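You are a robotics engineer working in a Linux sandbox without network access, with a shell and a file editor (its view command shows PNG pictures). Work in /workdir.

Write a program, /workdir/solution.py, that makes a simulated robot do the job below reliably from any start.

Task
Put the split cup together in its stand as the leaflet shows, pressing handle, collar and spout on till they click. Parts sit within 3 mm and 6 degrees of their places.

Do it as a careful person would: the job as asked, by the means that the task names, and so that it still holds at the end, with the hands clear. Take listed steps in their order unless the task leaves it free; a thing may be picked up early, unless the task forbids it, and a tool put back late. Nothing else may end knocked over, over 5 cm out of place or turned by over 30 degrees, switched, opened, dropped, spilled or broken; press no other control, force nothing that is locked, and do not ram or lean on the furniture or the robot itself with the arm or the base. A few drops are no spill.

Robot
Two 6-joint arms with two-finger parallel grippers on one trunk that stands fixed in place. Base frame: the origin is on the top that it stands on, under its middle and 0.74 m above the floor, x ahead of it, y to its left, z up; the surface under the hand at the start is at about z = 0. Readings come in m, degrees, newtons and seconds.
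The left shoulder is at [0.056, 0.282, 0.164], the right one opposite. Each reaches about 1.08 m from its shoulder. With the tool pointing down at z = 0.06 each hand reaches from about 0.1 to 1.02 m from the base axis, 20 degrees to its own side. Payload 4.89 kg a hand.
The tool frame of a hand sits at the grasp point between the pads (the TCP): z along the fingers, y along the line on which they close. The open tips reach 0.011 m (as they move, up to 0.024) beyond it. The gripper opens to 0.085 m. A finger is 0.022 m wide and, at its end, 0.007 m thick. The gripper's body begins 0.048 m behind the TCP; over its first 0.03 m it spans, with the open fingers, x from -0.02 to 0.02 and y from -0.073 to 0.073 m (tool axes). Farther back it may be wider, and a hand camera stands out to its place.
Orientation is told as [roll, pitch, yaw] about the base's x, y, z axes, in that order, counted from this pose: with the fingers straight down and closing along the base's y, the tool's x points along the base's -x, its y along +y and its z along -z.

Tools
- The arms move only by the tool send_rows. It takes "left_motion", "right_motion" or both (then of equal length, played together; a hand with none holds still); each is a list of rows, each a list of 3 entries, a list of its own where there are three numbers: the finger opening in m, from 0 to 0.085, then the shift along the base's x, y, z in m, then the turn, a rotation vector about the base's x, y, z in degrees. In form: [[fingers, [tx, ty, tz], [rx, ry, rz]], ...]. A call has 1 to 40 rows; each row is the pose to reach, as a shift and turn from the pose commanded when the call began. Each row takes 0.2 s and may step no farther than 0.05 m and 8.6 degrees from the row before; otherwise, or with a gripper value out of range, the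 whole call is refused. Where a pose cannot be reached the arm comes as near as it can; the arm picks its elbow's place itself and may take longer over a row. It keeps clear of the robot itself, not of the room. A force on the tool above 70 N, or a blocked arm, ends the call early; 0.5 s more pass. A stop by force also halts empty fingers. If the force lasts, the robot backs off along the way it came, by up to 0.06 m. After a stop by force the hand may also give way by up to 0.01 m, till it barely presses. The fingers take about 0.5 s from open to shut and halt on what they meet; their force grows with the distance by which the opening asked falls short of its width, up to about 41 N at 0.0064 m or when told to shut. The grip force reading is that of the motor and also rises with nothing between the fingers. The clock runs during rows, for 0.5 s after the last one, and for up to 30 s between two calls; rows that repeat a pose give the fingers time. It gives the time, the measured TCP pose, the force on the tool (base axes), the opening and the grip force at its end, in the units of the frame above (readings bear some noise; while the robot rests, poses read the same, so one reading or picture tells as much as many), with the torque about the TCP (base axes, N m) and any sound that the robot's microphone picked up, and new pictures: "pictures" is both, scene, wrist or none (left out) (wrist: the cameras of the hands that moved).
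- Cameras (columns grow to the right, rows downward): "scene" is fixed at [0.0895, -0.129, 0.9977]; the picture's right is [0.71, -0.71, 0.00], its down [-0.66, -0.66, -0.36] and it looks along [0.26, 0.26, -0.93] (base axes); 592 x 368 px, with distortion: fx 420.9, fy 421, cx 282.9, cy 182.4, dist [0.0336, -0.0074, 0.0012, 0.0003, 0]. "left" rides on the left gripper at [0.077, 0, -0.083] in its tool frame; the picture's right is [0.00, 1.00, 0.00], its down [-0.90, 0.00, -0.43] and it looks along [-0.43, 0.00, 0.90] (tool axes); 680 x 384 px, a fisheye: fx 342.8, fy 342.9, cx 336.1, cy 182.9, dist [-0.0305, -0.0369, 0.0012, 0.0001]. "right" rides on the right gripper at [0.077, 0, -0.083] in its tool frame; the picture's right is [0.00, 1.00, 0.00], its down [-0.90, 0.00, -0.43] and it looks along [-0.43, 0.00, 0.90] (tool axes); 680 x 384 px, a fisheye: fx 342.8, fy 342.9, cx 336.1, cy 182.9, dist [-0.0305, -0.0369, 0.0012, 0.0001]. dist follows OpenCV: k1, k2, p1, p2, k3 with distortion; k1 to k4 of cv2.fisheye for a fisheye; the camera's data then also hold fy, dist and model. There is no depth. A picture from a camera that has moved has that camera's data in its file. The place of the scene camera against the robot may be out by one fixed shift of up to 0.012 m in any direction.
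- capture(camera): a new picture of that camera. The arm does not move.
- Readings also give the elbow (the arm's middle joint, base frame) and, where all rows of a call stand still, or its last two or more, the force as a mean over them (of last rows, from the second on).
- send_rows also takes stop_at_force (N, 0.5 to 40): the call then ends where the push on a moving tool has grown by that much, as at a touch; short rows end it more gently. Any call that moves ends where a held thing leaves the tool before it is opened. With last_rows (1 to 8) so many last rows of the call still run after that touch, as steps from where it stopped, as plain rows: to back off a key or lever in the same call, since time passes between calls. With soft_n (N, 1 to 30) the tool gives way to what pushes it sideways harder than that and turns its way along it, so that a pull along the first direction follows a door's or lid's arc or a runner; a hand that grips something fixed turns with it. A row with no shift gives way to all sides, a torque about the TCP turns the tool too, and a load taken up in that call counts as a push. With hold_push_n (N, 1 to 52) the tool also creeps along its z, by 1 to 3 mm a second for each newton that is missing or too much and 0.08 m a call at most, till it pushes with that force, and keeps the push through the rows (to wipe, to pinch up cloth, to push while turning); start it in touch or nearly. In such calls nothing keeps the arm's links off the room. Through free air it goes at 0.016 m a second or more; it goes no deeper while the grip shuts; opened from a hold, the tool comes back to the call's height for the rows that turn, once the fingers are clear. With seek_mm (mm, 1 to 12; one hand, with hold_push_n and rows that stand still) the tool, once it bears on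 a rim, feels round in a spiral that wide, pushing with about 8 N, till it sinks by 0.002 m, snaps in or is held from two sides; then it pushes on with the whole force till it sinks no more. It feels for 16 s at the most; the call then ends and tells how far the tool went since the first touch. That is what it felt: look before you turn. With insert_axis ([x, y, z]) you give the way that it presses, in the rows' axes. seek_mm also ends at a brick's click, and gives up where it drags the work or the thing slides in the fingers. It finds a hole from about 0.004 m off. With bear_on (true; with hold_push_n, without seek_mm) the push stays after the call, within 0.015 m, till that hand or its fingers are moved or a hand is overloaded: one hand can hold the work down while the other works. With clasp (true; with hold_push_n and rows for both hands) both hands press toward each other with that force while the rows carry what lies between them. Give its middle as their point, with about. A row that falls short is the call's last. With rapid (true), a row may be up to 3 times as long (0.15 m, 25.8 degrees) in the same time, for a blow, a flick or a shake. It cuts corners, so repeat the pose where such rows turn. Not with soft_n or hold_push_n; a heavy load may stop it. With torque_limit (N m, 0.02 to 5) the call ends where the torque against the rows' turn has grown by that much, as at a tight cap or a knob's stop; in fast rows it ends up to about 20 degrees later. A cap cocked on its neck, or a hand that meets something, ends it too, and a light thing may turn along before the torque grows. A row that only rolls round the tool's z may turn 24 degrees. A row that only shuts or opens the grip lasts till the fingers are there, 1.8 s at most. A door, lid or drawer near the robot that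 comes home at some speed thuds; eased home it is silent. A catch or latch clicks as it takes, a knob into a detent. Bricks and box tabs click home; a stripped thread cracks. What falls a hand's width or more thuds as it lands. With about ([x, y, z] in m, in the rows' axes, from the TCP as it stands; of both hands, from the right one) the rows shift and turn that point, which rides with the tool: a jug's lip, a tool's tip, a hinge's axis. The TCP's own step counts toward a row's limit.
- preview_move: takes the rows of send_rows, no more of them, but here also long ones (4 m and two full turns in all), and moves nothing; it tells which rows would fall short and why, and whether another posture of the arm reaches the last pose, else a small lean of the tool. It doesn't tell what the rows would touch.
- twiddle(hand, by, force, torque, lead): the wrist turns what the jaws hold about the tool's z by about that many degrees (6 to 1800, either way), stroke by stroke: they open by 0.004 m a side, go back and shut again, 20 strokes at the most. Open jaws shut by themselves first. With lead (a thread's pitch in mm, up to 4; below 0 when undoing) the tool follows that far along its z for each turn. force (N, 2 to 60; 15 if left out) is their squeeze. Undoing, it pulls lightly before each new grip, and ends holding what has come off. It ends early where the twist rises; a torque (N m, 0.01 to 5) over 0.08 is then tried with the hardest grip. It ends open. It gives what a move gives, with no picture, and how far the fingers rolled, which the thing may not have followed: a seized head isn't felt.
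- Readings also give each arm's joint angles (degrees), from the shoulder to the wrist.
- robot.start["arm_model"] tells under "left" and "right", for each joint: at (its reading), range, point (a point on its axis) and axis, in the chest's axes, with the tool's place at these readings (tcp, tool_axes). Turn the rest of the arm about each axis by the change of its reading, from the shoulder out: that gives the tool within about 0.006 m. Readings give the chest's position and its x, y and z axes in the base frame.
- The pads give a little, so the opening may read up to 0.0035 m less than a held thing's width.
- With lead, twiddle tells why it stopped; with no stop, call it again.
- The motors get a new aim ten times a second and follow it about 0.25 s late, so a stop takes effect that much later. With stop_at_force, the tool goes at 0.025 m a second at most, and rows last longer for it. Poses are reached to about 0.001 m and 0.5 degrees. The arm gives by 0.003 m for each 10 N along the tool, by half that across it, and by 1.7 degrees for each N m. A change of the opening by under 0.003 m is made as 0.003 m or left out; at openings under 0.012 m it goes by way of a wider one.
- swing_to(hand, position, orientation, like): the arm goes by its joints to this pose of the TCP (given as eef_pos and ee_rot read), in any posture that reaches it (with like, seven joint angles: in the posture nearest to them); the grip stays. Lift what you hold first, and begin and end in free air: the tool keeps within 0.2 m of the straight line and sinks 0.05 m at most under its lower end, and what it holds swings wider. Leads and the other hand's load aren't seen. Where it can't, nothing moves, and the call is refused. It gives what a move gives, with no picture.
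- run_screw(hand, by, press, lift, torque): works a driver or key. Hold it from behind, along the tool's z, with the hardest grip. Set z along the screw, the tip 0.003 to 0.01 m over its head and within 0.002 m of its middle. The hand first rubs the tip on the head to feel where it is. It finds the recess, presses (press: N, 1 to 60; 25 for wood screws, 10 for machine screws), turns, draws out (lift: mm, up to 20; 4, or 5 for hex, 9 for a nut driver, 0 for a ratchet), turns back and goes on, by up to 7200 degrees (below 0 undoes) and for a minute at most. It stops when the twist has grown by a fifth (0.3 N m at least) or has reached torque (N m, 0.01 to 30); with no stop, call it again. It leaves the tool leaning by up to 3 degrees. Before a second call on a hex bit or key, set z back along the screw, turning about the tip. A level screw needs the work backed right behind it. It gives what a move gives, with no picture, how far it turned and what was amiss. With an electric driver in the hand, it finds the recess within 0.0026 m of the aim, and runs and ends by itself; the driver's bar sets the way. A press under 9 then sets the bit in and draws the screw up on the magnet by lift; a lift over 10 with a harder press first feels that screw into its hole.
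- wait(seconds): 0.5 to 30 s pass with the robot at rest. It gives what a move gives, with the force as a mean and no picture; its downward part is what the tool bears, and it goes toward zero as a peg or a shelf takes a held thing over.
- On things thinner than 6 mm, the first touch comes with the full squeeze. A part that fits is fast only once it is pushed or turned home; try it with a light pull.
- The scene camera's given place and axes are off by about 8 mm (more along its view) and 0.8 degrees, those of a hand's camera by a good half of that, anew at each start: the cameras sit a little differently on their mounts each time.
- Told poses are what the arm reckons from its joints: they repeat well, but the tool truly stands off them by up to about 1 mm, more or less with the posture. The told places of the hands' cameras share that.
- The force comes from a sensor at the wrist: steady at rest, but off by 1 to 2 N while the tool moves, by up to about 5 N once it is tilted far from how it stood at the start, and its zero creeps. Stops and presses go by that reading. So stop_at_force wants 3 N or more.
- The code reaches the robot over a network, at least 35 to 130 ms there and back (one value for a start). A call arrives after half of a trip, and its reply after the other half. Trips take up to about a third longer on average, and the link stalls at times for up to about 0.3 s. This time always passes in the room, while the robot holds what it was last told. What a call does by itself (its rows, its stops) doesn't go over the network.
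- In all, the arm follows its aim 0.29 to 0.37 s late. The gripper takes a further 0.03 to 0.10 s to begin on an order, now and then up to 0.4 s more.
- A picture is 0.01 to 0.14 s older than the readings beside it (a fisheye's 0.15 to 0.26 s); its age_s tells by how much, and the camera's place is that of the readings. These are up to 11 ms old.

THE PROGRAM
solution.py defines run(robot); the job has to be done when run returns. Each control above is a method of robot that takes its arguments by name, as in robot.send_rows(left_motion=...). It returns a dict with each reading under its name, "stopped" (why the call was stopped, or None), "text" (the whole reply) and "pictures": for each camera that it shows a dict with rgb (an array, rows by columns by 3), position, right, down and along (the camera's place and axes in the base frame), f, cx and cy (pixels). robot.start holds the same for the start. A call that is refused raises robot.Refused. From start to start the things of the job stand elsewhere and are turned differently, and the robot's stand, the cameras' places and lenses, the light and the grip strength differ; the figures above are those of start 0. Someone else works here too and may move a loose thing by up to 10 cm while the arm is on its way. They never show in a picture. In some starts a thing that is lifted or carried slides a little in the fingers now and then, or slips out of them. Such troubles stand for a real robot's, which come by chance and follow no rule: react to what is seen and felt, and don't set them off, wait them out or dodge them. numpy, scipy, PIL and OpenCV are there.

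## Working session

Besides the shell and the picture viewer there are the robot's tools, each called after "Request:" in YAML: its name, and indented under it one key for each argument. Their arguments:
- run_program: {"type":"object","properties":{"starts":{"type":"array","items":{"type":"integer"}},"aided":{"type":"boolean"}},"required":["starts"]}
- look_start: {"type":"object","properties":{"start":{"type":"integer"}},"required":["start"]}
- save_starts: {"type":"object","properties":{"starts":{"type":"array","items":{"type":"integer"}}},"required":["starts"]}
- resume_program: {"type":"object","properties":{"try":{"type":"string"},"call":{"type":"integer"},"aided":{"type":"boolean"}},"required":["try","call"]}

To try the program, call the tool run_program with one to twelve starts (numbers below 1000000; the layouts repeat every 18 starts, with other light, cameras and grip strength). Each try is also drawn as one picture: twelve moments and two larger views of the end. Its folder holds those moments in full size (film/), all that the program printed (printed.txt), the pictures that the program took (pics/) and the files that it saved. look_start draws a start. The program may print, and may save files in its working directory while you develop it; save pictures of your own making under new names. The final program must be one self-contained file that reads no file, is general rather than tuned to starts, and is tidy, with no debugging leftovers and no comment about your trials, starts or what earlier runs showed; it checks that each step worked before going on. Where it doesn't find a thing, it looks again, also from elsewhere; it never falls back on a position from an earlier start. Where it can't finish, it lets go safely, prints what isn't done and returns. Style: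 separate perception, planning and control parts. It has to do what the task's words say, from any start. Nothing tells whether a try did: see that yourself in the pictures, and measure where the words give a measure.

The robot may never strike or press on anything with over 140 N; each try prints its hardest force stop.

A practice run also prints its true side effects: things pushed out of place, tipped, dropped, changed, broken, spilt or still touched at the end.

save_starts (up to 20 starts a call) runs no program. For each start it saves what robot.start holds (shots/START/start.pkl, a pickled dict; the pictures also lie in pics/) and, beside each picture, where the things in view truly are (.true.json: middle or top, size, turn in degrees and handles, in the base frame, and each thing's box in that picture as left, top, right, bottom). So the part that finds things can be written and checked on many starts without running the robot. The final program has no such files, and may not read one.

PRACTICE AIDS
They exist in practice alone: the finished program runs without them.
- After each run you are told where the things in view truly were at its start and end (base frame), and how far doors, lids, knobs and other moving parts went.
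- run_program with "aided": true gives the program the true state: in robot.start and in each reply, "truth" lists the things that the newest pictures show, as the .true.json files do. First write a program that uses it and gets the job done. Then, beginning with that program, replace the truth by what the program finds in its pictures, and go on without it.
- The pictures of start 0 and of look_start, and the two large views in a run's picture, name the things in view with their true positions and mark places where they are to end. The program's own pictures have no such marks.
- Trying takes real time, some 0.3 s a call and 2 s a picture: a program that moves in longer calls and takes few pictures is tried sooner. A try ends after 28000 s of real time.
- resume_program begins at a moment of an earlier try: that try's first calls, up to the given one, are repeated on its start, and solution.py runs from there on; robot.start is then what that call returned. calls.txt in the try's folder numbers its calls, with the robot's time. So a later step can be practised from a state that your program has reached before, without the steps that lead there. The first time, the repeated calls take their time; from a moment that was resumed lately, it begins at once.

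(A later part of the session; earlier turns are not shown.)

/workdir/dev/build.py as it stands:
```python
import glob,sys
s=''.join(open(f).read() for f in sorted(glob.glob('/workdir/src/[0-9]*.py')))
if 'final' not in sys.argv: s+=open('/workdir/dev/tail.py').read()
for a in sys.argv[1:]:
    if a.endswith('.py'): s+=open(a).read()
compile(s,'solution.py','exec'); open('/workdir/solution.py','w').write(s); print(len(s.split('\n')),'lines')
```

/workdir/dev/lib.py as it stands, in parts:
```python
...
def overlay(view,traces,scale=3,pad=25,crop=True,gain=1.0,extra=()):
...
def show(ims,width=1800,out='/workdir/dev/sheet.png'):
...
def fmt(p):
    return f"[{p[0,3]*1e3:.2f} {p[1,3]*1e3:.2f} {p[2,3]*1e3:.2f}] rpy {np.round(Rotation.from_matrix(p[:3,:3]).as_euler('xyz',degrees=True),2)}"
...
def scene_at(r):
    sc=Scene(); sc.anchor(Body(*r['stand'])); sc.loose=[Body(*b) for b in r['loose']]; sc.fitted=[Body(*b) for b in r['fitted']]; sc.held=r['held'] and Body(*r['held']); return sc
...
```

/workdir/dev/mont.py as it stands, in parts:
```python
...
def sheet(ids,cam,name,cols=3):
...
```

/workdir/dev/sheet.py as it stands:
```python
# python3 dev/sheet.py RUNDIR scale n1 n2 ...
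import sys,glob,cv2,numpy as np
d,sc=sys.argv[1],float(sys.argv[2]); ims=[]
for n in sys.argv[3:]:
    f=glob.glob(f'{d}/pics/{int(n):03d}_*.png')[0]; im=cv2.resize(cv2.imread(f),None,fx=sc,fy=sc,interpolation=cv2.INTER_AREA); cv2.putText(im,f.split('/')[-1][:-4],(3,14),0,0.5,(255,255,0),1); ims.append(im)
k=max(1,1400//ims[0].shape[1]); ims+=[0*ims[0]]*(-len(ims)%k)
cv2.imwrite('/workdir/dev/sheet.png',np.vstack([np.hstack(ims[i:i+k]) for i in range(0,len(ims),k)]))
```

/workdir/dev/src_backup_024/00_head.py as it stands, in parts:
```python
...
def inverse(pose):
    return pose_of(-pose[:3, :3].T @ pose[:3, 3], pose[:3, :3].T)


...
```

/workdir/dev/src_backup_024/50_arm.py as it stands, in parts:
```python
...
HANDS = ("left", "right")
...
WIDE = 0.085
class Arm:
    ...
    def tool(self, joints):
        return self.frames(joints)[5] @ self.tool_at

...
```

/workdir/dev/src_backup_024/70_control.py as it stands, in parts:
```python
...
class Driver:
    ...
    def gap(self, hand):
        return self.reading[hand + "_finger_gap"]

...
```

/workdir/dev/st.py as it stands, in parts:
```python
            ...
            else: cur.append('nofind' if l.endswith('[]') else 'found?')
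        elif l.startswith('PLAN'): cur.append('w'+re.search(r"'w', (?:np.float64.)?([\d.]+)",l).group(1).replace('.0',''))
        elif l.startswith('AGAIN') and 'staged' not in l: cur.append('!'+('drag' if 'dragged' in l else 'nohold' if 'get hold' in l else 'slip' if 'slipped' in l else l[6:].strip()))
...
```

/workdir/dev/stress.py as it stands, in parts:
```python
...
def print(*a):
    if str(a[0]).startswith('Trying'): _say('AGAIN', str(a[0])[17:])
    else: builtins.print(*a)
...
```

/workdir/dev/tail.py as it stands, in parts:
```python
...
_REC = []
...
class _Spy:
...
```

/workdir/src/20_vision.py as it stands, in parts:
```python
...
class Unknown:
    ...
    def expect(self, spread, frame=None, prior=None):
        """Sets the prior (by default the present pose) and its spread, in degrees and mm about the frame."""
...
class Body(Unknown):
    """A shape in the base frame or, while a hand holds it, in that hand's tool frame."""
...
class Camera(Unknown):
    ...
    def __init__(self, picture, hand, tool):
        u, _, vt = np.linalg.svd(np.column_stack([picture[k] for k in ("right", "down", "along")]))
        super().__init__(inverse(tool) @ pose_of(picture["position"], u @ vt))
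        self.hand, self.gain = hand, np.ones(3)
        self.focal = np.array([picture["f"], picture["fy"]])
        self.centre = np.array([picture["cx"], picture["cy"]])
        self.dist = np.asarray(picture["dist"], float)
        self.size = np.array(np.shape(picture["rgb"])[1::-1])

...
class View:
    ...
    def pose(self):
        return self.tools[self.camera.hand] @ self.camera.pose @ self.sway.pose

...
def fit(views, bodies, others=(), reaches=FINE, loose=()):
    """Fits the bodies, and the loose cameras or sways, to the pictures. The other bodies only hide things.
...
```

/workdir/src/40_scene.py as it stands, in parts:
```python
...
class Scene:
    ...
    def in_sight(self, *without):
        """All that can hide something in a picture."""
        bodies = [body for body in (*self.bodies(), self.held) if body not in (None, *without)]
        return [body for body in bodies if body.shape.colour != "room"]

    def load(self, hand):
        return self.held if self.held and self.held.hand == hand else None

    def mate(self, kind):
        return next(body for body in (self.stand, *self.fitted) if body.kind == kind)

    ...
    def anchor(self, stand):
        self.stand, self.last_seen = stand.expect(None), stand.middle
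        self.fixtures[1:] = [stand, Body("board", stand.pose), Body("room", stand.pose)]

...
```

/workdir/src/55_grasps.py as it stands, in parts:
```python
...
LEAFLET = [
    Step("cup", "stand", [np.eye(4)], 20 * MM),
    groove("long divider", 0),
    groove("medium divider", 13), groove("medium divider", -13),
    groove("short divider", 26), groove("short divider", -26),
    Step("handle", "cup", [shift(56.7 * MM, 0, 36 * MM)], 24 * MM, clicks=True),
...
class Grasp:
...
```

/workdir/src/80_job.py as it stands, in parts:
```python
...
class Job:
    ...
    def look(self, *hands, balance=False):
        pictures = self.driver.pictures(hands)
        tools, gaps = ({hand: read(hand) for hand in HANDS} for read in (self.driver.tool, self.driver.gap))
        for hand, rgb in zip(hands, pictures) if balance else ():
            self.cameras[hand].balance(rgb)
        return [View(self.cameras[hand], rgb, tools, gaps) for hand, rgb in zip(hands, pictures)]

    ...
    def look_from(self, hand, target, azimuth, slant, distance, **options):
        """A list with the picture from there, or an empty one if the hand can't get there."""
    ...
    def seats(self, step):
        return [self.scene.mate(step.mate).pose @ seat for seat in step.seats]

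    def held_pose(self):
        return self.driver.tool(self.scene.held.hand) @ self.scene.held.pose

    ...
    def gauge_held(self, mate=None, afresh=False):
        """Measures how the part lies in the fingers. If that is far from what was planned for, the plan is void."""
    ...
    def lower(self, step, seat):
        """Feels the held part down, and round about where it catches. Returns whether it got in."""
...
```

View /workdir/runs/025_start124/film.png

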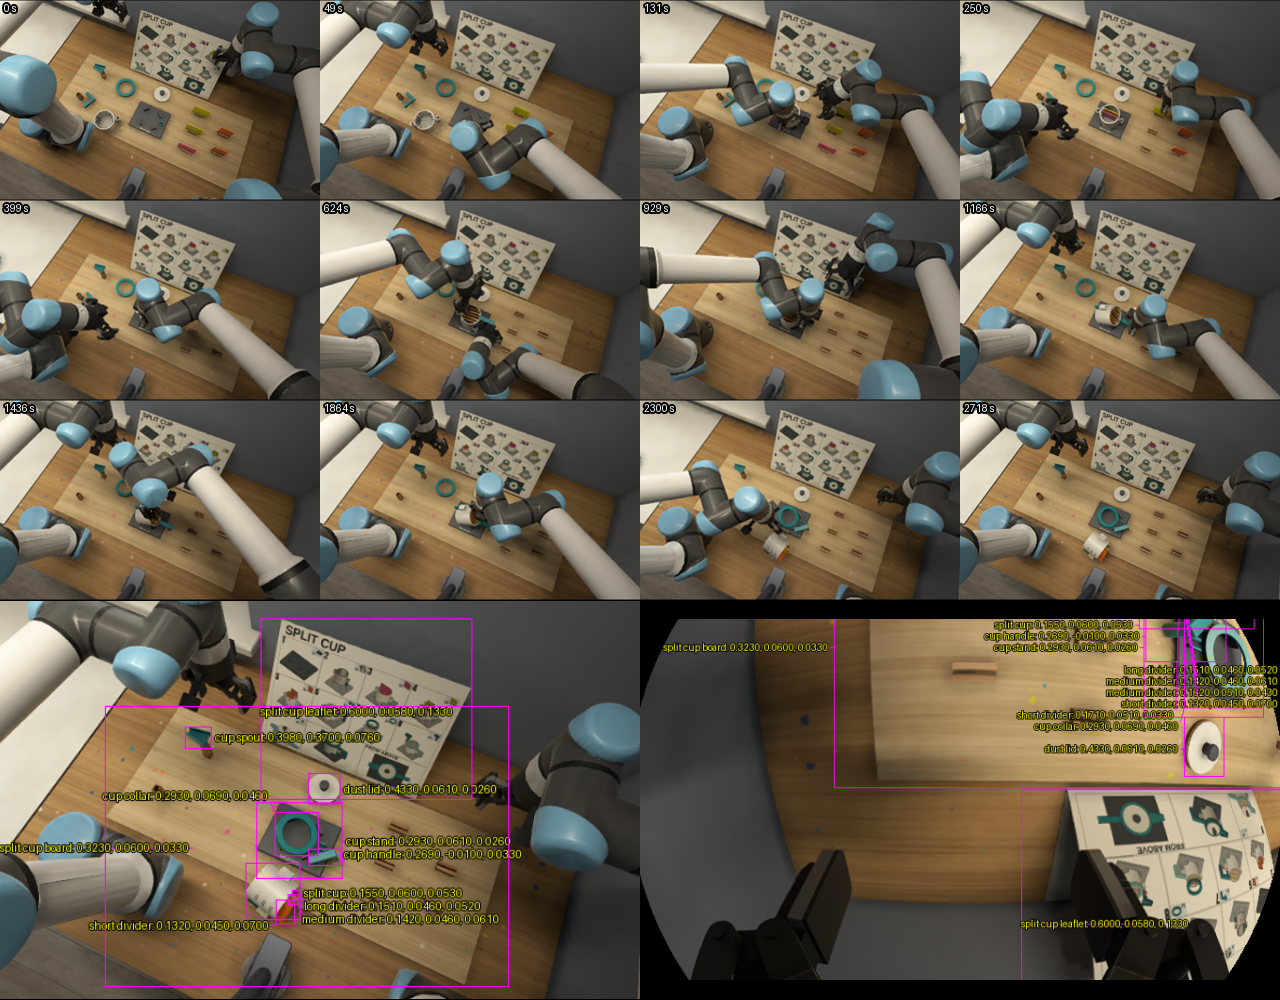

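```bash
cd /workdir && python3 - <<'EOF'
import glob,os
d='runs/025_start124'; T={int(l.split()[0]):l.split()[1] for l in open(d+'/calls.txt')}
P=sorted((int(os.path.basename(f).split('_')[0]),os.path.basename(f).split('_')[1][0]) for f in glob.glob(d+'/pics/*.png'))
print(' '.join(f'{n}{s}@{float(T.get(n,0)):.0f}' for n,s in P if 170<n<480))
EOF
sed -n 205,260p runs/025_start124/calls.txt | awk '{printf "%s:%s:%s ", $1,$2,substr($4,1,1); for(i=5;i<=NF;i++) printf "%s ",$i}'
```

```text
172r@343 180l@355 181r@357 185l@369 186r@371 189l@375 190r@376 193l@379 194r@380 207l@399 208r@400 211r@404 219l@422 220r@427 223l@439 225r@440 228l@442 229r@445 232l@451 233r@453 245l@479 246r@481 249l@518 260l@547 261r@548 263r@548 276l@596 277r@597 280l@600 281r@601 289l@644 290r@647 293l@655 294r@659 301l@674 302r@674 305l@685 306r@686 315l@701 316r@706 319l@715 320r@718 344l@785 345r@785 350r@794 353r@827 357r@833 368r@863 371r@868 375r@884 378r@897 391r@946 394r@949 397r@953 401r@957 411l@985 412r@986 414l@986 430l@1057 431r@1061 434l@1067 435r@1069 443l@1088 444r@1088 447l@1092 448r@1096 459l@1125 460r@1127 463l@1132 464r@1133
205:390.8:s 206:393.7:s 207:398.6:s 208:400.1:s 209:402.8:s 210:403.9:w 211:404.0:c 212:404.1:c 213:411.1:s 214:412.2:w 215:412.3:c 216:414.6:s 217:417.3:s 218:418.8:s 219:422.3:s 220:427.3:s 221:431.8:s 222:437.0:s 223:438.9:s 224:440.0:w 225:440.1:c 226:440.2:c 227:442.4:w 228:442.5:c 229:444.9:s 230:447.6:s 231:449.1:s 232:450.6:s 233:453.3:s 234:457.3:s 235:463.7:s 236:468.7:s 237:470.4:s 238:471.5:w 239:471.6:c 240:471.7:c 241:475.4:s 242:476.5:w 243:476.6:c 244:476.7:c 245:479.2:s 246:481.3:s 247:498.6:s 248:515.7:s 249:517.6:s 250:518.7:w 251:518.8:c 252:518.9:c 253:521.6:s 254:522.7:w 255:522.8:c 256:522.9:c 257:525.3:s 258:527.4:s 259:544.7:s 260:546.6:s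 
```

```bash
cd /workdir && ls runs/025_start124/pics/*.png | sed 's/.*\///; s/.png//' | awk -F_ '$1>=170 && $1<=300' | tr '\n' ' '; python3 dev/sheet.py runs/025_start124 0.68 207 208 211 219 220 223 225 228 229 232 233 245 246 249 260
```

```text
172_right 180_left 181_right 185_left 186_right 189_left 190_right 193_left 194_right 207_left 208_right 211_right 219_left 220_right 223_left 225_right 228_left 229_right 232_left 233_right 245_left 246_right 249_left 260_left 261_right 263_right 276_left 277_right 280_left 281_right 289_left 290_right 293_left 294_right 
```

View /workdir/dev/sheet.png

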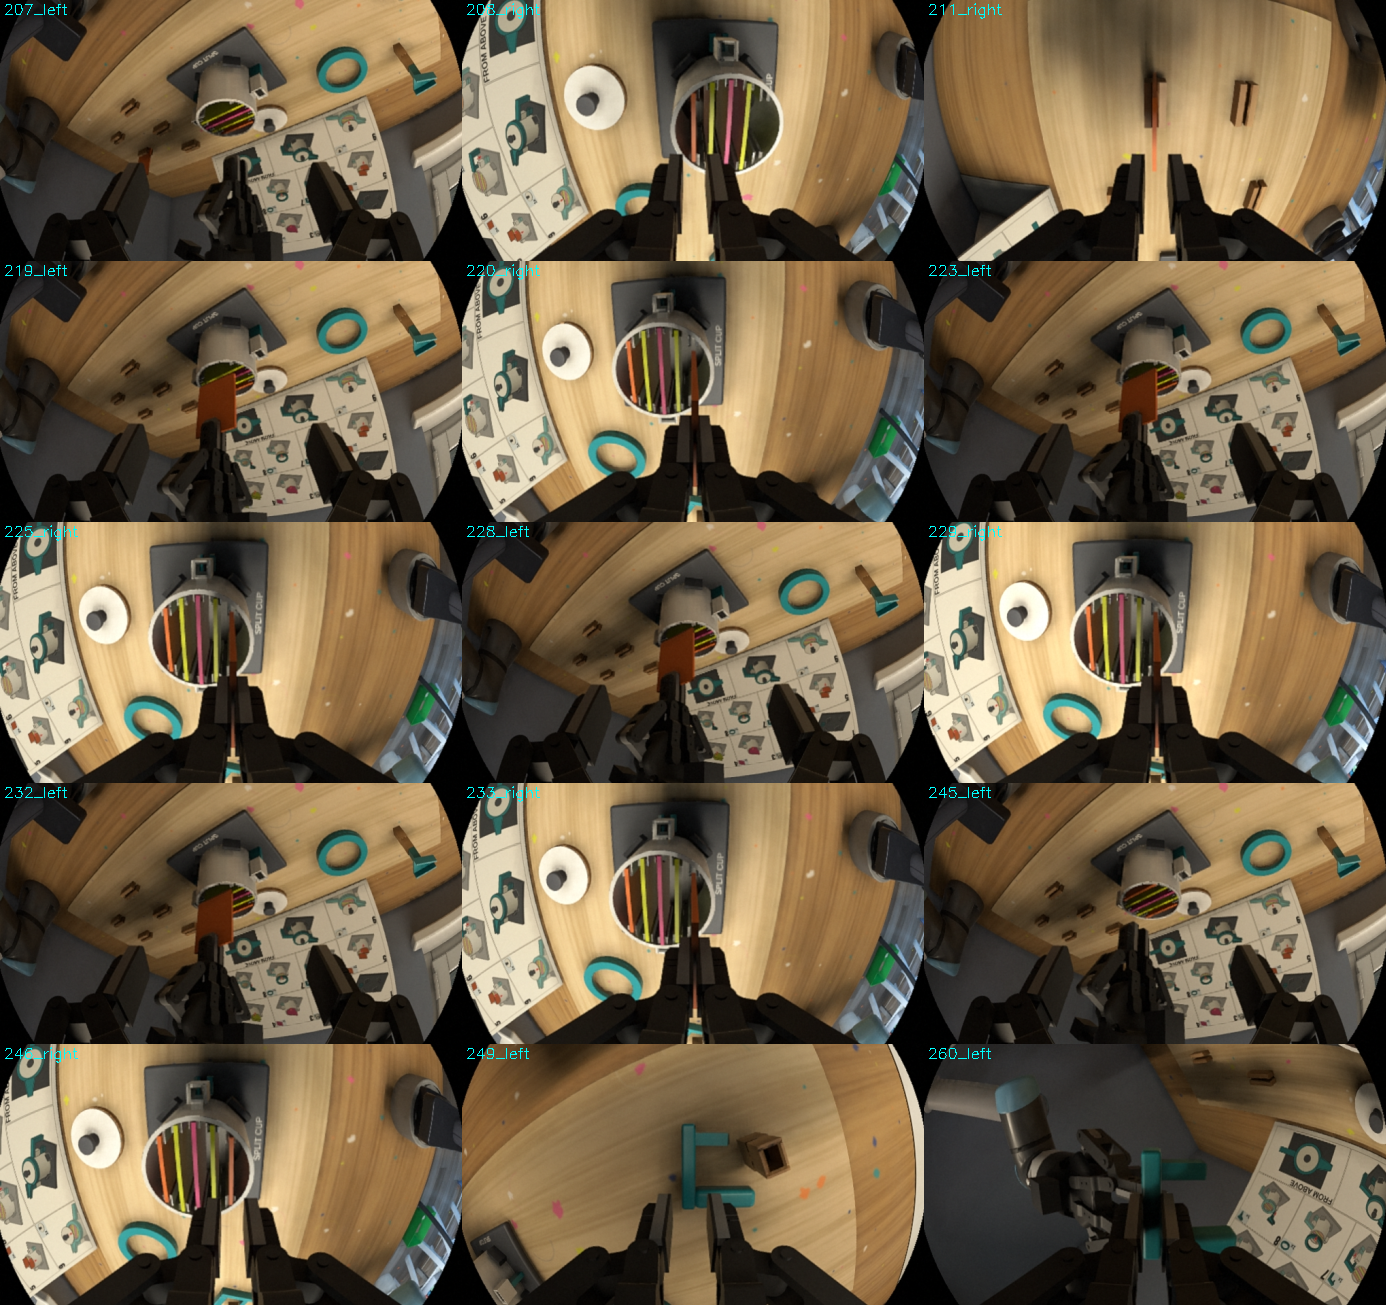

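```bash
cd /workdir && cat > dev/crop.py <<'EOF'
# python3 dev/crop.py RUNDIR X Y Z half scale n1 n2 ...  : crops round a world point (mm)
import sys,glob,cv2,json,numpy as np
d=sys.argv[1]; P=np.array(sys.argv[2:5],float)/1e3; h=int(sys.argv[5]); sc=float(sys.argv[6]); ims=[]
for n in sys.argv[7:]:
    f=glob.glob(f'{d}/pics/{int(n):03d}_*.png')[0]; c=json.load(open(f[:-3]+'json')); v=P-c['position']; q=np.array([v@c[k] for k in('right','down','along')])
    r=np.hypot(*q[:2]); t=np.arctan2(r,q[2]); u=(c['cx']+c['f']*t*q[0]/r,c['cy']+c['f']*t*q[1]/r)
    im=cv2.resize(cv2.getRectSubPix(cv2.imread(f),(2*h,2*h),u),None,fx=sc,fy=sc,interpolation=cv2.INTER_CUBIC); im=np.clip(im*(200/np.percentile(im,97)),0,255).astype(np.uint8); cv2.putText(im,f.split('/')[-1][:-4],(3,14),0,0.5,(255,255,0),1); ims.append(im)
k=max(1,1400//ims[0].shape[1]); ims+=[0*ims[0]]*(-len(ims)%k)
cv2.imwrite('/workdir/dev/sheet.png',np.vstack([np.hstack(ims[i:i+k]) for i in range(0,len(ims),k)]))
EOF
python3 dev/crop.py runs/025_start124 293 0 90 85 2 276 277 280 281 289 290 293 294 301 302 305 306 315 316 319 320 344 345 350 353
```

```text
(no output)
```

View /workdir/dev/sheet.png

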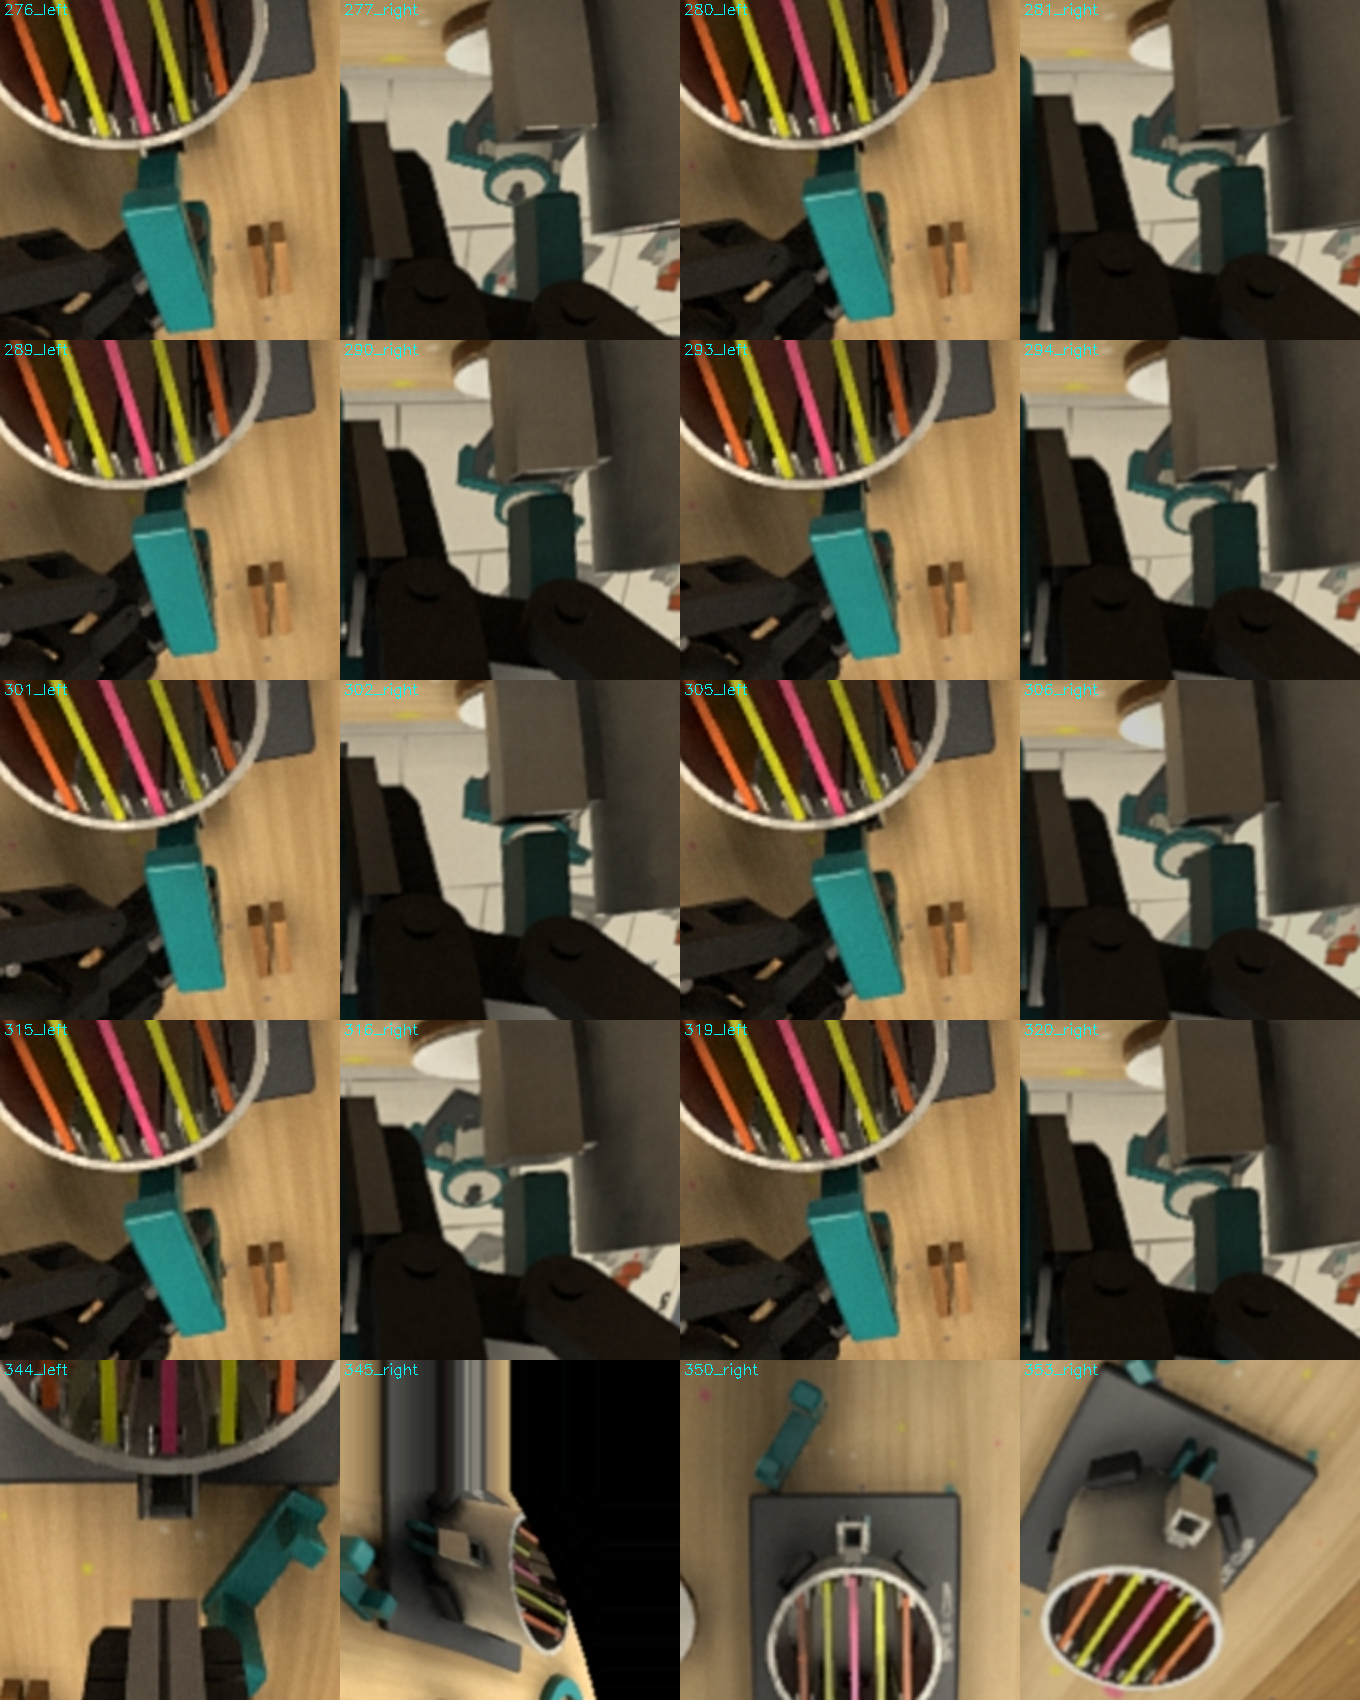

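```bash
cd /workdir && printf '\nLEAFLET = LEAFLET[:7]\nATTEMPTS = 2\n' > dev/upto.py && python3 dev/build.py dev/upto.py && cat dev/s.sh
```

```text
2282 lines
#!/bin/bash
# short digest of a run
for d in "$@"; do echo "== $d"; grep -E "MISHAP|LOWER.*False|HANDOVER|Traceback|TRACK.*False|HELD.*False|PLACED.*False|left the tool|HEARD|heard: [^s]|blocked|reach|above" $d/log.txt | cut -c1-${W:-200}; done
```

Request:
run_program:
  starts: [124]
  aided: true

```text
start 124: the program ran to its end; ended at 748 s after 331 calls; force stops 0; side effects: none; picture: runs/026_start124/film.png
truly, at the start (base frame, m): split cup middle [0.192, 0.229, 0.049], turned -51.0 degrees; long divider middle [0.234, -0.14, 0.047], turned -90.0 degrees; medium divider middle [0.324, -0.14, 0.047], turned -90.0 degrees; medium divider middle [0.414, -0.14, 0.047], turned -90.0 degrees; short divider middle [0.279, -0.27, 0.047], turned -90.0 degrees; short divider middle [0.369, -0.27, 0.047], turned -90.0 degrees; dust lid middle [0.433, 0.06, 0.026], turned -90.0 degrees; cup handle middle [0.255, 0.376, 0.018], turned -22.0 degrees; cup collar middle [0.39, 0.236, 0.017], turned -48.0 degrees; cup spout middle [0.398, 0.37, 0.076], turned -90.0 degrees; split cup leaflet middle [0.6, 0.058, 0.133], turned -90.0 degrees; split cup board middle [0.323, 0.06, 0.033], turned -90.0 degrees; cup stand middle [0.293, 0.06, 0.026], turned -90.0 degrees
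truly, at the end (base frame, m): split cup middle [0.293, 0.071, 0.086], turned 85.0 degrees; long divider middle [0.293, 0.069, 0.085], turned -95.0 degrees; medium divider middle [0.28, 0.069, 0.086], turned -95.0 degrees; medium divider middle [0.306, 0.069, 0.085], turned -95.0 degrees; short divider middle [0.267, 0.068, 0.086], turned -95.0 degrees; short divider middle [0.319, 0.07, 0.084], turned -96.0 degrees; dust lid middle [0.433, 0.06, 0.026], turned -90.0 degrees; cup handle middle [0.312, -0.033, 0.025], turned -135.0 degrees; cup collar middle [0.39, 0.236, 0.017], turned -48.0 degrees; cup spout middle [0.398, 0.37, 0.076], turned -90.0 degrees; split cup leaflet middle [0.6, 0.058, 0.133], turned -90.0 degrees; cup stand middle [0.293, 0.06, 0.026], turned -90.0 degrees; split cup board middle [0.323, 0.06, 0.033], turned -90.0 degrees
Trying again, as the handle does not go home.
Trying again, as the handle does not go home.
Stopped, as the handle could not be fitted.
Not fitted: handle
```

```bash
cd /workdir; awk '/^PLAN handle/{f=1} f' runs/026_start124/log.txt | grep -v '^WATCH\|^ROUTE' | sed 's/np.float64//g' | grep -v '^  #.* n=\(1[0-9]\|2[0-9]\|3[0-9]\|40\) g=85' | cut -c1-250 | head -75
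```

```text
PLAN handle 2.3s ('left', 'grasp', '[28.0 26.1 29.0] rpy [-90.   0. 165.]', 'w', 10.0, 'lean 15')
TRACK v50 True handle [238.4 389.7 17.9] rpy [ 89.6  -0.3 -21.8] sup 0.89 ev 360 vs truth [0.1 0.4 0. ] tilt 90
  #193 t=388.5 l n=7 g=19 d=[ -5.3   2.1 -21.8] r=0  -> [260.3 350.2  71.6] F [-0.6, -0.3, -0.4] gap 19.1/0.0 
  #194 t=391.2 l n=10 g=19 d=[ -6.7   2.4 -27.1] r=0 {'stop_at_force': 8} -> [254.  352.9  44.4] F [-0.3, -0.2, 0.8] gap 19.1/0.0 
  #195 t=392.7 l n=3 g=0 d=[0. 0. 0.] r=0  -> [254.  352.9  44.4] F [-0.5, -0.4, 0.5] gap 10.1/46.3 
  #196 t=396.2 l n=14 g=0 d=[ 0.  0. 45.] r=0 {'stop_at_force': 35} -> [253.4 352.8  89.5] F [-0.4, 0.2, 0.2] gap 10.1/46.7 
HANDOVER
  #197 t=401.2 r n=18 g=12 d=[ 152.9 -342.4   91.5] r=91  -> [ 419.6 -285.1  270.1] F [-0.1, -0.1, -0.1] gap 11.9/0.0 
  #198 t=405.7 l n=19 g=0 d=[ 105.7 -336.2  185.6] r=76  -> [358.7  16.8 274.9] F [0.7, 1.6, 0.3] gap 10.1/46.5 
  #199 t=410.9 r n=22 g=24 d=[ -6.8 211.  -11.8] r=114  -> [413.1 -74.1 258.2] F [-0.2, -2.5, -1.0] gap 24.1/0.0 
  #200 t=412.8 r n=6 g=24 d=[-21.3  18.9  16.5] r=20  -> [392.3 -55.3 275.1] F [-0.9, -3.1, -0.8] gap 24.1/0.0 
PLAN handle 0.1s ('right', 'grasp', '[44.5 -15.2 5.2] rpy [180.  45. -90.]', 'w', 14.5, 'lean 68')
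HELD v[51, 52] True handle [19.8 29.1 34.7] rpy [-91.1  17.7 179.4] sup 0.69 ev 104 vs truth [-0.8 -0.1 -1.1] tilt 39 at [360.0 -1.6 229.1] rpy [ 14.6 -35.8  13.2] mate None 1.2s
TRACK v53 True handle [360.0 -2.6 229.9] rpy [ 15.7 -35.3  12.2] sup 0.84 ev 71 vs truth [-0.6 -1.4 -0.5] tilt 39
  #206 t=418.8 r n=7 g=24 d=[ 3.9 19.  -7.4] r=2  -> [395.9 -35.8 267.7] F [-1.1, -2.8, -0.9] gap 24.1/0.1 
  #207 t=421.5 r n=10 g=24 d=[  2.5  25.4 -11.3] r=0 {'stop_at_force': 8} -> [398.2 -10.6 255.8] F [-0.6, -3.0, -0.9] gap 24.1/0.1 
  #208 t=423.0 r n=3 g=0 d=[0. 0. 0.] r=0  -> [398.5 -10.6 256.1] F [-0.5, -1.7, -0.9] gap 14.8/47.2 
  #209 t=424.5 l n=3 g=19 d=[0. 0. 0.] r=0  -> [358.6  16.8 274.9] F [0.7, 1.8, 0.2] gap 18.7/0.2 
  #210 t=427.2 l n=10 g=19 d=[-5.8 45.8 19.2] r=0  -> [353.3  62.1 293.8] F [0.4, 1.2, -0.5] gap 18.7/0.0 
  #211 t=431.2 l n=16 g=19 d=[ 66.8 222.5 -24. ] r=72  -> [420.1 285.1 270.7] F [0.3, 0.1, -0.4] gap 18.7/0.1 
SEAT [294.0 3.2 59.1] rpy [  0.    0.  -89.3] lean 45
  #212 t=437.9 r n=28 g=0 d=[-119.   -30.8 -152.8] r=111  -> [279.7 -41.7 103.5] F [0.6, -0.3, 1.0] gap 14.8/47.2 
  #213 t=442.9 l n=20 g=19 d=[-110.9 -227.2  -57.4] r=102  -> [309.2  57.8 212.6] F [-0.2, 1.1, -0.2] gap 18.7/0.1 
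  #214 t=444.6 l n=3 g=85 d=[0. 0. 0.] r=0  -> [309.2  57.8 212.5] F [-0.4, 0.9, 0.0] gap 85.3/0.1 
HELD v[54, 55] True handle [-8.4 44.5 15.1] rpy [134.6   0.4 -89.4] sup 0.79 ev 92 vs truth [-0.2 -0.6 -0.1] tilt 0 at [295.8 2.9 98.8] rpy [ -0.5   0.3 -90. ] mate [293.4 60.3 22.9] rpy [ -0.2  -0.1 -87.5] 0.53 1.8s
  #218 t=449.6 r n=6 g=0 d=[ 2.4 -0.1 -9.4] r=3  -> [281.8 -41.3  93.5] F [0.7, -0.2, 1.0] gap 14.8/46.6 
HELD v[56, 57] True handle [-8.3 44.4 15.6] rpy [134.5   0.6 -89.8] sup 0.78 ev 91 vs truth [ 0.2 -0.5 -0.4] tilt 1 at [296.3 3.9 88.2] rpy [ -0.5  -0.6 -87.6] mate [293.6 60.7 23.5] rpy [ -0.1   0.  -88.9] 0.45 0.7s
  #222 t=453.7 r n=6 g=0 d=[-2.6  0.5  0.4] r=2  -> [279.3 -40.7  94.5] F [0.3, -0.1, 0.5] gap 14.8/46.9 
HELD v[58, 59] True handle [-8.1 44.1 15.9] rpy [134.6   0.6 -89.7] sup 0.77 ev 90 vs truth [ 0.3 -0.6 -0.5] tilt 0 at [294.9 4.0 89.4] rpy [  0.    0.2 -88.7] mate [293.6 60.6 23.4] rpy [ -0.1   0.1 -89.3] 0.47 0.6s
  #226 t=457.4 r n=5 g=0 d=[-0.7  0.3 -2.7] r=0  -> [278.6 -40.7  91.2] F [0.3, -0.5, 0.8] gap 14.8/47.2 
  #227 t=459.7 r n=11 g=0 d=[  0.   0. -10.] r=0 {'stop_at_force': 6} -> [278.6 -40.4  86.6] F [0.1, -0.7, 2.4] gap 14.8/47.5 stopped in row 8 (right hand): TOUCH
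  #228 t=477.0 r n=3 g=0 d=[0. 0. 0.] r=0 {'hold_push_n': 8, 'seek_mm': 3, 'insert_axis': [0, 0, -1]} -> [278.7 -41.2  83.2] F [-0.7, -1.6, 7.8] gap 14.8/46.6 the right tool went since the first touch: [0.0001, -0.0009, -0.0032]
  #229 t=490.6 r n=3 g=0 d=[0. 0. 0.] r=0 {'hold_push_n': 8, 'seek_mm': 3, 'insert_axis': [0, 0, -1]} -> [281.1 -46.3  75.4] F [0.1, -0.3, 2.1] gap 14.8/46.5 the right tool went since the first touch: [0.0025, -0.005, -0.008] | stopped in row 3 (righ
  #230 t=498.1 r n=3 g=0 d=[0. 0. 0.] r=0 {'hold_push_n': 8, 'seek_mm': 3, 'insert_axis': [0, 0, -1]} -> [281.2 -51.7  53.5] F [0.5, -0.7, 2.1] gap 14.8/46.6 the right tool went since the first touch: [0.0001, -0.0054, -0.021] | stopped in row 3 (rig
LOWER handle True height 5.7
  #231 t=499.6 r n=3 g=24 d=[0. 0. 0.] r=0  -> [281.3 -51.6  53.6] F [0.6, 0.2, 1.0] gap 23.8/0.4 
  #232 t=502.3 r n=10 g=24 d=[-39.6  -7.2  29.6] r=0  -> [241.9 -58.7  82.7] F [0.6, 0.0, 0.6] gap 23.8/0.2 
  #233 t=507.1 r n=18 g=24 d=[ 178.3 -226.3  187. ] r=56  -> [ 419.9 -285.   270. ] F [0.2, -0.2, 0.1] gap 23.8/0.0 
  #234 t=509.4 l n=8 g=0 d=[-14.5 -57.5 -65.1] r=18  -> [294.8   0.2 147.3] F [-0.1, 0.3, 0.4] gap 0.0/38.0 
  #235 t=511.3 l n=6 g=0 d=[ -0.1   0.  -14.9] r=0  -> [294.9   0.2 132.4] F [0.2, 0.0, 0.3] gap 0.0/37.4 
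  #236 t=513.7 l n=13 g=0 d=[ -0.1   0.  -17.9] r=0 {'stop_at_force': 5} -> [295.7  -0.3 123.4] F [0.1, 0.1, 1.9] gap 0.0/37.2 stopped in row 9 (left hand): TOUCH
  #237 t=517.4 l n=15 g=0 d=[0. 0. 0.] r=0 {'hold_push_n': 20} -> [296.5  -3.2 120.8] F [0.4, -6.5, 18.9] gap 0.0/37.6 
  #238 t=521.1 l n=15 g=0 d=[0. 0. 0.] r=0 {'hold_push_n': 35} -> [295.4   1.4  60.8] F [-2.0, 9.4, 33.2] gap 0.0/37.8 
  #239 t=524.8 l n=15 g=0 d=[0. 0. 0.] r=0 {'hold_push_n': 50} -> [295.5   1.2  60.7] F [-5.1, 12.2, 48.8] gap 0.0/37.1 
  #240 t=527.5 l n=10 g=0 d=[-0.1 -1.5 50. ] r=0  -> [294.4  -1.1  92.9] F [0.0, 0.2, -0.1] gap 0.0/38.4 
  #241 t=529.5 l n=6 g=0 d=[ 0.9  1.  17.8] r=2  -> [295.2  -0.7 110.6] F [-0.1, 0.1, 0.2] gap 0.0/37.9 
PRESS handle (20, 35, 50) True
  #242 t=531.5 l n=6 g=0 d=[-0.6  0.6 36.9] r=2  -> [294.9   0.2 147. ] F [0.2, -0.4, -0.2] gap 0.0/37.9 
  #243 t=533.4 l n=6 g=0 d=[ -0.1   0.  -14.8] r=0  -> [295.1   0.1 132.6] F [0.0, 0.1, 0.4] gap 0.0/38.0 
  #244 t=536.7 l n=13 g=0 d=[ -0.2   0.1 -18. ] r=0 {'stop_at_force': 5} -> [294.4  -0.4 114.8] F [-0.1, 0.0, 0.5] gap 0.0/38.0 
  #245 t=539.4 l n=10 g=0 d=[ 0.1 -0.1 50. ] r=0  -> [294.2  -0.2 164.6] F [-0.2, 0.1, -0.3] gap 0.0/38.0 
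PRESS handle (20, 35, 50) False
PLACED v[60, 61] False None
  #249 t=545.5 l n=18 g=0 d=[125.5 285.  105.4] r=89  -> [419.8 284.9 270. ] F [0.0, -0.7, 0.0] gap 0.0/37.8 
  #250 t=550.0 r n=19 g=24 d=[-126.6  302.8   51.9] r=93  -> [293.5  17.6 321.5] F [-0.3, 0.5, 0.7] gap 23.8/0.0 
  #251 t=551.7 r n=3 g=85 d=[0. 0. 0.] r=0  -> [293.5  17.6 321.5] F [-0.4, 0.7, 0.7] gap 85.3/0.1 
MISHAP there is no clear way for the right arm
MISHAP there is no clear way for the right arm
MISHAP there is no clear way for the right arm
MISHAP there is no clear way for the right arm
MISHAP there is no clear way for the right arm
PLACED v[62, 63, 64] False None
  #260 t=565.5 r n=8 g=0 d=[-82.1  -3.3 -98.5] r=17  -> [294.7  -0.1 148.2] F [-0.1, -0.1, 0.2] gap 0.0/35.4 
  #261 t=567.4 r n=6 g=0 d=[ -0.    0.1 -15.2] r=0  -> [294.7  -0.2 132.8] F [-0.1, 0.3, 0.4] gap 0.0/35.3 
  #262 t=570.9 r n=14 g=0 d=[ -0.1   0.2 -18.1] r=0 {'stop_at_force': 5} -> [294.3   0.8 114.7] F [0.3, 0.0, 0.5] gap 0.0/35.1 
  #263 t=573.6 r n=10 g=0 d=[ 0.1 -0.1 50. ] r=0  -> [294.3   0.3 164.2] F [0.3, -0.5, 0.0] gap 0.0/35.4 
PRESS handle (10,) False
MISHAP the handle does not go home
  #265 t=579.7 r n=21 g=0 d=[ 113.4 -180.1   71.4] r=116  -> [ 407.9 -179.5  235.8] F [0.3, -0.1, 0.0] gap 0.0/35.8 
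  #266 t=583.0 r n=13 g=0 d=[  12.1 -105.4   34.1] r=65  -> [ 420.1 -285.2  269.6] F [0.4, 0.1, 0.0] gap 0.0/34.9 
  #267 t=584.7 r n=5 g=0 d=[-0.   0.   0.1] r=0  -> [ 420.1 -285.2  269.6] F [0.3, 0.3, 0.0] gap 0.0/35.4 
  #268 t=589.4 r n=19 g=0 d=[-126.7  302.9  -13.4] r=93  -> [293.1  17.8 257.1] F [-0.5, 0.4, 0.7] gap 0.0/35.6 
  #269 t=591.2 r n=3 g=85 d=[0. 0. 0.] r=0  -> [293.1  17.8 257.1] F [-0.4, 0.5, 0.6] gap 85.3/0.0 
MISHAP there is no clear way for the right arm
FIND v[65, 66, 67] 29.9s handle ['handle [313.8 -40.6 18.5] rpy [ -90.6    0.1 -119.5] sup 0.81 ev 312 vs truth [-1.  -0.5  0.4] tilt 90']
```

```bash
cd /workdir
cat > dev/m.py <<'EOF'
exec(open('/workdir/dev/lib.py').read())
np.set_printoptions(precision=2,linewidth=200)
rec,cams,V=load('runs/026_start124'); ims=[]
for k,r in rec:
    if k=='gauge_held' and r['args'][0][0][1] in (54,58):
        vs=[V[a[1]] for a in r['args'][0]]; sc=scene_at(r); mate=sc.mate('cup'); mate.seat=sc.stand.pose
        print('before',fmt(inverse(sc.stand.pose)@mate.pose),'stand',fmt(sc.stand.pose))
        sc.gauge_held(vs,mate,r['args'][2]); print('after',fmt(inverse(sc.stand.pose)@mate.pose),mate.support,[v.sway.pose[:3,3]*1e3 for v in vs])
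        print([(t['name'],t['centre'],t['yaw']) for t in vs[1].truth+vs[0].truth if t['name'] in('split cup','cup stand','cup handle')][:3])
        if vs[0].n==58:
            B=[sc.held.expect(None),mate.expect(None),sc.stand]; tr=fit(vs,B,sc.in_sight(*B),(2,)); ims=[overlay(v,tr,2,gain=1.4) for v in vs]
show(ims)
EOF
OMP_NUM_THREADS=1 python3 dev/m.py; grep -h "seek_mm" runs/01[89]*/log.txt runs/02[0-4]*/log.txt | sed 's/.*since the first touch: //; s/\[.*\] *|* *//; s/stopped in row . ([a-z]* hand)//' | sort | uniq -c | sort -rn | cut -c1-200 | head; grep -h "HEARD" runs/01[89]*/log.txt runs/02[0-4]*/log.txt | grep -o "hold_push_n': [0-9]*\|stop_at_force': [0-9]*" | sort | uniq -c
```

```text
before [-0.07 0.38 -0.09] rpy [ 0.07 -0.    0.73] stand [292.99 59.83 23.22] rpy [ -0.06   0.02 -90.06]
after [-0.46 0.41 -0.33] rpy [-0.14 -0.16  2.54] 0.5298621745788668 [array([-0.13,  0.42, -0.22]), array([-0.59,  0.68, -0.21])]
[('split cup', [0.294, 0.06, 0.063], 91.0), ('cup handle', [0.296, -0.017, 0.105], -90.0), ('cup stand', [0.293, 0.06, 0.026], -90.0)]
before [-0.85 0.64 0.28] rpy [-0.08  0.03  1.17] stand [292.99 59.83 23.22] rpy [ -0.06   0.02 -90.06]
after [-0.77 0.62 0.22] rpy [-0.07  0.04  0.8 ] 0.46938775510204084 [array([-0.08,  0.66, -0.14]), array([-0.53,  0.82,  0.96])]
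[('split cup', [0.294, 0.06, 0.063], 91.0), ('cup handle', [0.295, -0.016, 0.096], -89.0), ('cup stand', [0.293, 0.06, 0.026], -90.0)]
      9 : it sank and bears again, or is held from two sides
      8 
      2 hold_push_n': 20
      1 hold_push_n': 35
```

View /workdir/dev/sheet.png

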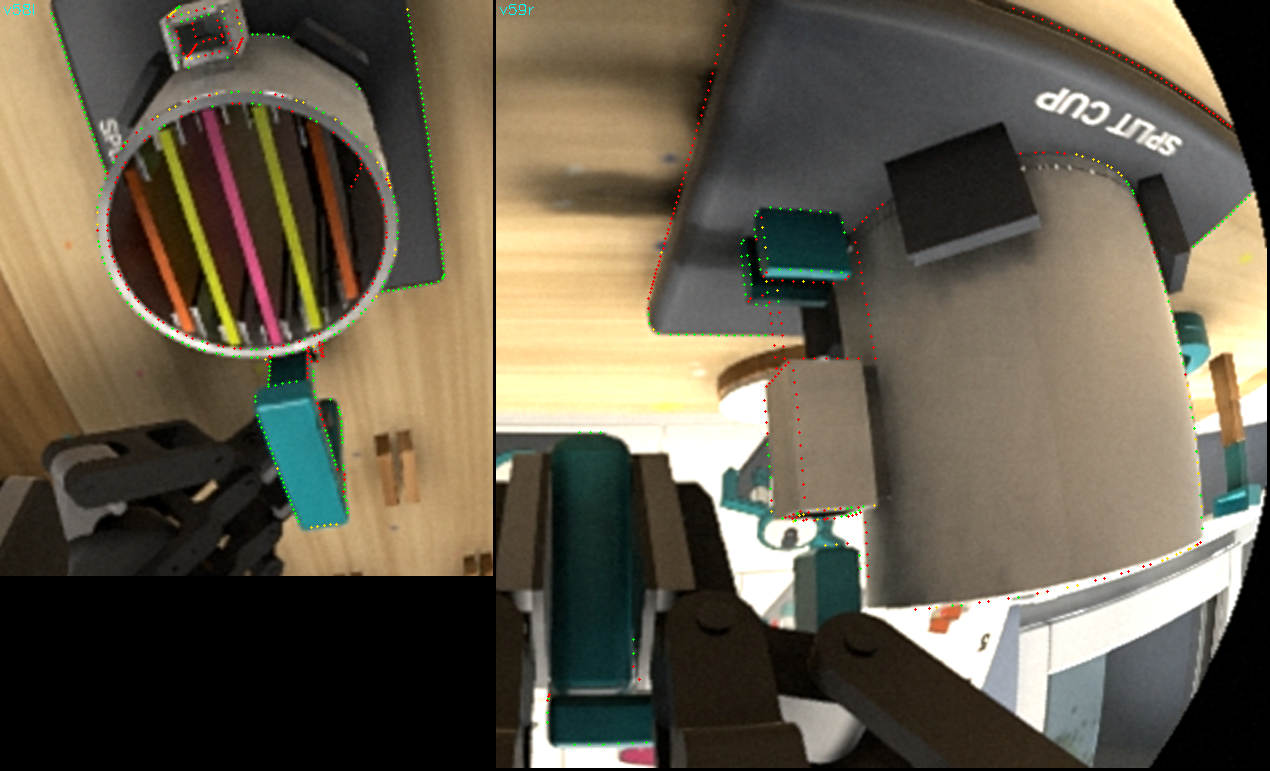

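```bash
cd /workdir && cat > dev/peek.py <<'EOF'

# dev only: resume helper - rebuilds the job from a recorded snapshot, then looks at the handle socket
def resumed(robot, d, view):
    global _SPY
    rec = _pk.load(open(d + '/rec.pkl', 'rb')); _SPY = _Spy(robot); _REC.append(('start', rec[0][1]))
    r = next(r for k, r in rec if k == 'gauge_held' and r['args'][0][0][1] == view)
    class R: start = rec[0][1]
    J = Job(R); D = J.driver; D.robot = _SPY; D.reading = robot.start
    D.aim = {h: D.tool(h) for h in HANDS}; D.opening = {h: min(D.gap(h), WIDE) for h in HANDS}
    sc = J.scene; sc.anchor(Body(*r['stand'])); sc.loose = [Body(*b) for b in r['loose']]; sc.fitted = [Body(*b) for b in r['fitted']]; sc.held = Body(*r['held'])
    for h in HANDS: J.cameras[h].pose, J.cameras[h].gain = r['mounts'][h], r['gains'][h]
    J.to_do = list(LEAFLET[len(sc.fitted):])
    for b, s in zip(sc.fitted, LEAFLET): b.seat = sc.mate(s.mate).pose @ s.seats[0]
    D.opening[sc.held.hand] = 0.0; D.gripping.add(sc.held.hand)
    J.grasp = Grasp(inverse(sc.held.pose), 0.0145, 0.0235); J.taken_from = J.held_pose()
    return J
def run(robot):
    try:
        J = resumed(robot, '/workdir/runs/026_start124', 58); J.look('left', 'right'); t = np.array([0.294, 0.003, 0.083]); n = 0
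        for az in (180, -150, 150, -120, 120, 30, 0, -30, 60, 90):
            for slant, dist in ((60, 0.2), (45, 0.22), (60, 0.26), (30, 0.24)):
                if n < 4 and J.look_from('left', t, az, slant, dist): n += 1; print(az, slant, dist); break
    except Exception: print(_tb.format_exc()[-900:])
    open('log.txt', 'w').write('\n'.join(_LOG) + '\n'); _pk.dump(_REC, open('rec.pkl', 'wb'))
EOF
python3 dev/build.py dev/peek.py; sed -n 225,230p runs/026_start124/calls.txt
```

```text
2303 lines
225 455.0 s capture
226 457.4 s send_rows
227 459.7 s send_rows
228 477.0 s send_rows
229 490.6 s send_rows
230 498.1 s send_rows
```

Request:
resume_program:
  try: "026_start124"
  call: 227
  aided: true

```text
start 124: the program ran to its end; ended at 481 s after 15 calls; force stops 0; side effects: split handle is still touched; picture: runs/027_start124/film.png
truly, at the start (base frame, m): split cup middle [0.192, 0.229, 0.049], turned -51.0 degrees; long divider middle [0.234, -0.14, 0.047], turned -90.0 degrees; medium divider middle [0.324, -0.14, 0.047], turned -90.0 degrees; medium divider middle [0.414, -0.14, 0.047], turned -90.0 degrees; short divider middle [0.279, -0.27, 0.047], turned -90.0 degrees; short divider middle [0.369, -0.27, 0.047], turned -90.0 degrees; dust lid middle [0.433, 0.06, 0.026], turned -90.0 degrees; cup handle middle [0.255, 0.376, 0.018], turned -22.0 degrees; cup collar middle [0.39, 0.236, 0.017], turned -48.0 degrees; cup spout middle [0.398, 0.37, 0.076], turned -90.0 degrees; split cup leaflet middle [0.6, 0.058, 0.133], turned -90.0 degrees; split cup board middle [0.323, 0.06, 0.033], turned -90.0 degrees; cup stand middle [0.293, 0.06, 0.026], turned -90.0 degrees
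truly, at the end (base frame, m): split cup middle [0.294, 0.06, 0.063], turned 91.0 degrees; long divider middle [0.293, 0.06, 0.065], turned -89.0 degrees; medium divider middle [0.281, 0.06, 0.065], turned -89.0 degrees; medium divider middle [0.307, 0.061, 0.065], turned -89.0 degrees; short divider middle [0.268, 0.059, 0.065], turned -89.0 degrees; short divider middle [0.319, 0.062, 0.065], turned -89.0 degrees; dust lid middle [0.433, 0.06, 0.026], turned -90.0 degrees; cup handle middle [0.295, -0.016, 0.088], turned -89.0 degrees; cup collar middle [0.39, 0.236, 0.017], turned -48.0 degrees; cup spout middle [0.398, 0.37, 0.076], turned -90.0 degrees; cup stand middle [0.293, 0.06, 0.026], turned -90.0 degrees; split cup board middle [0.323, 0.06, 0.033], turned -90.0 degrees; split cup leaflet middle [0.6, 0.058, 0.133], turned -90.0 degrees
180 60 0.2
-150 60 0.2
150 45 0.22
-120 60 0.2
```

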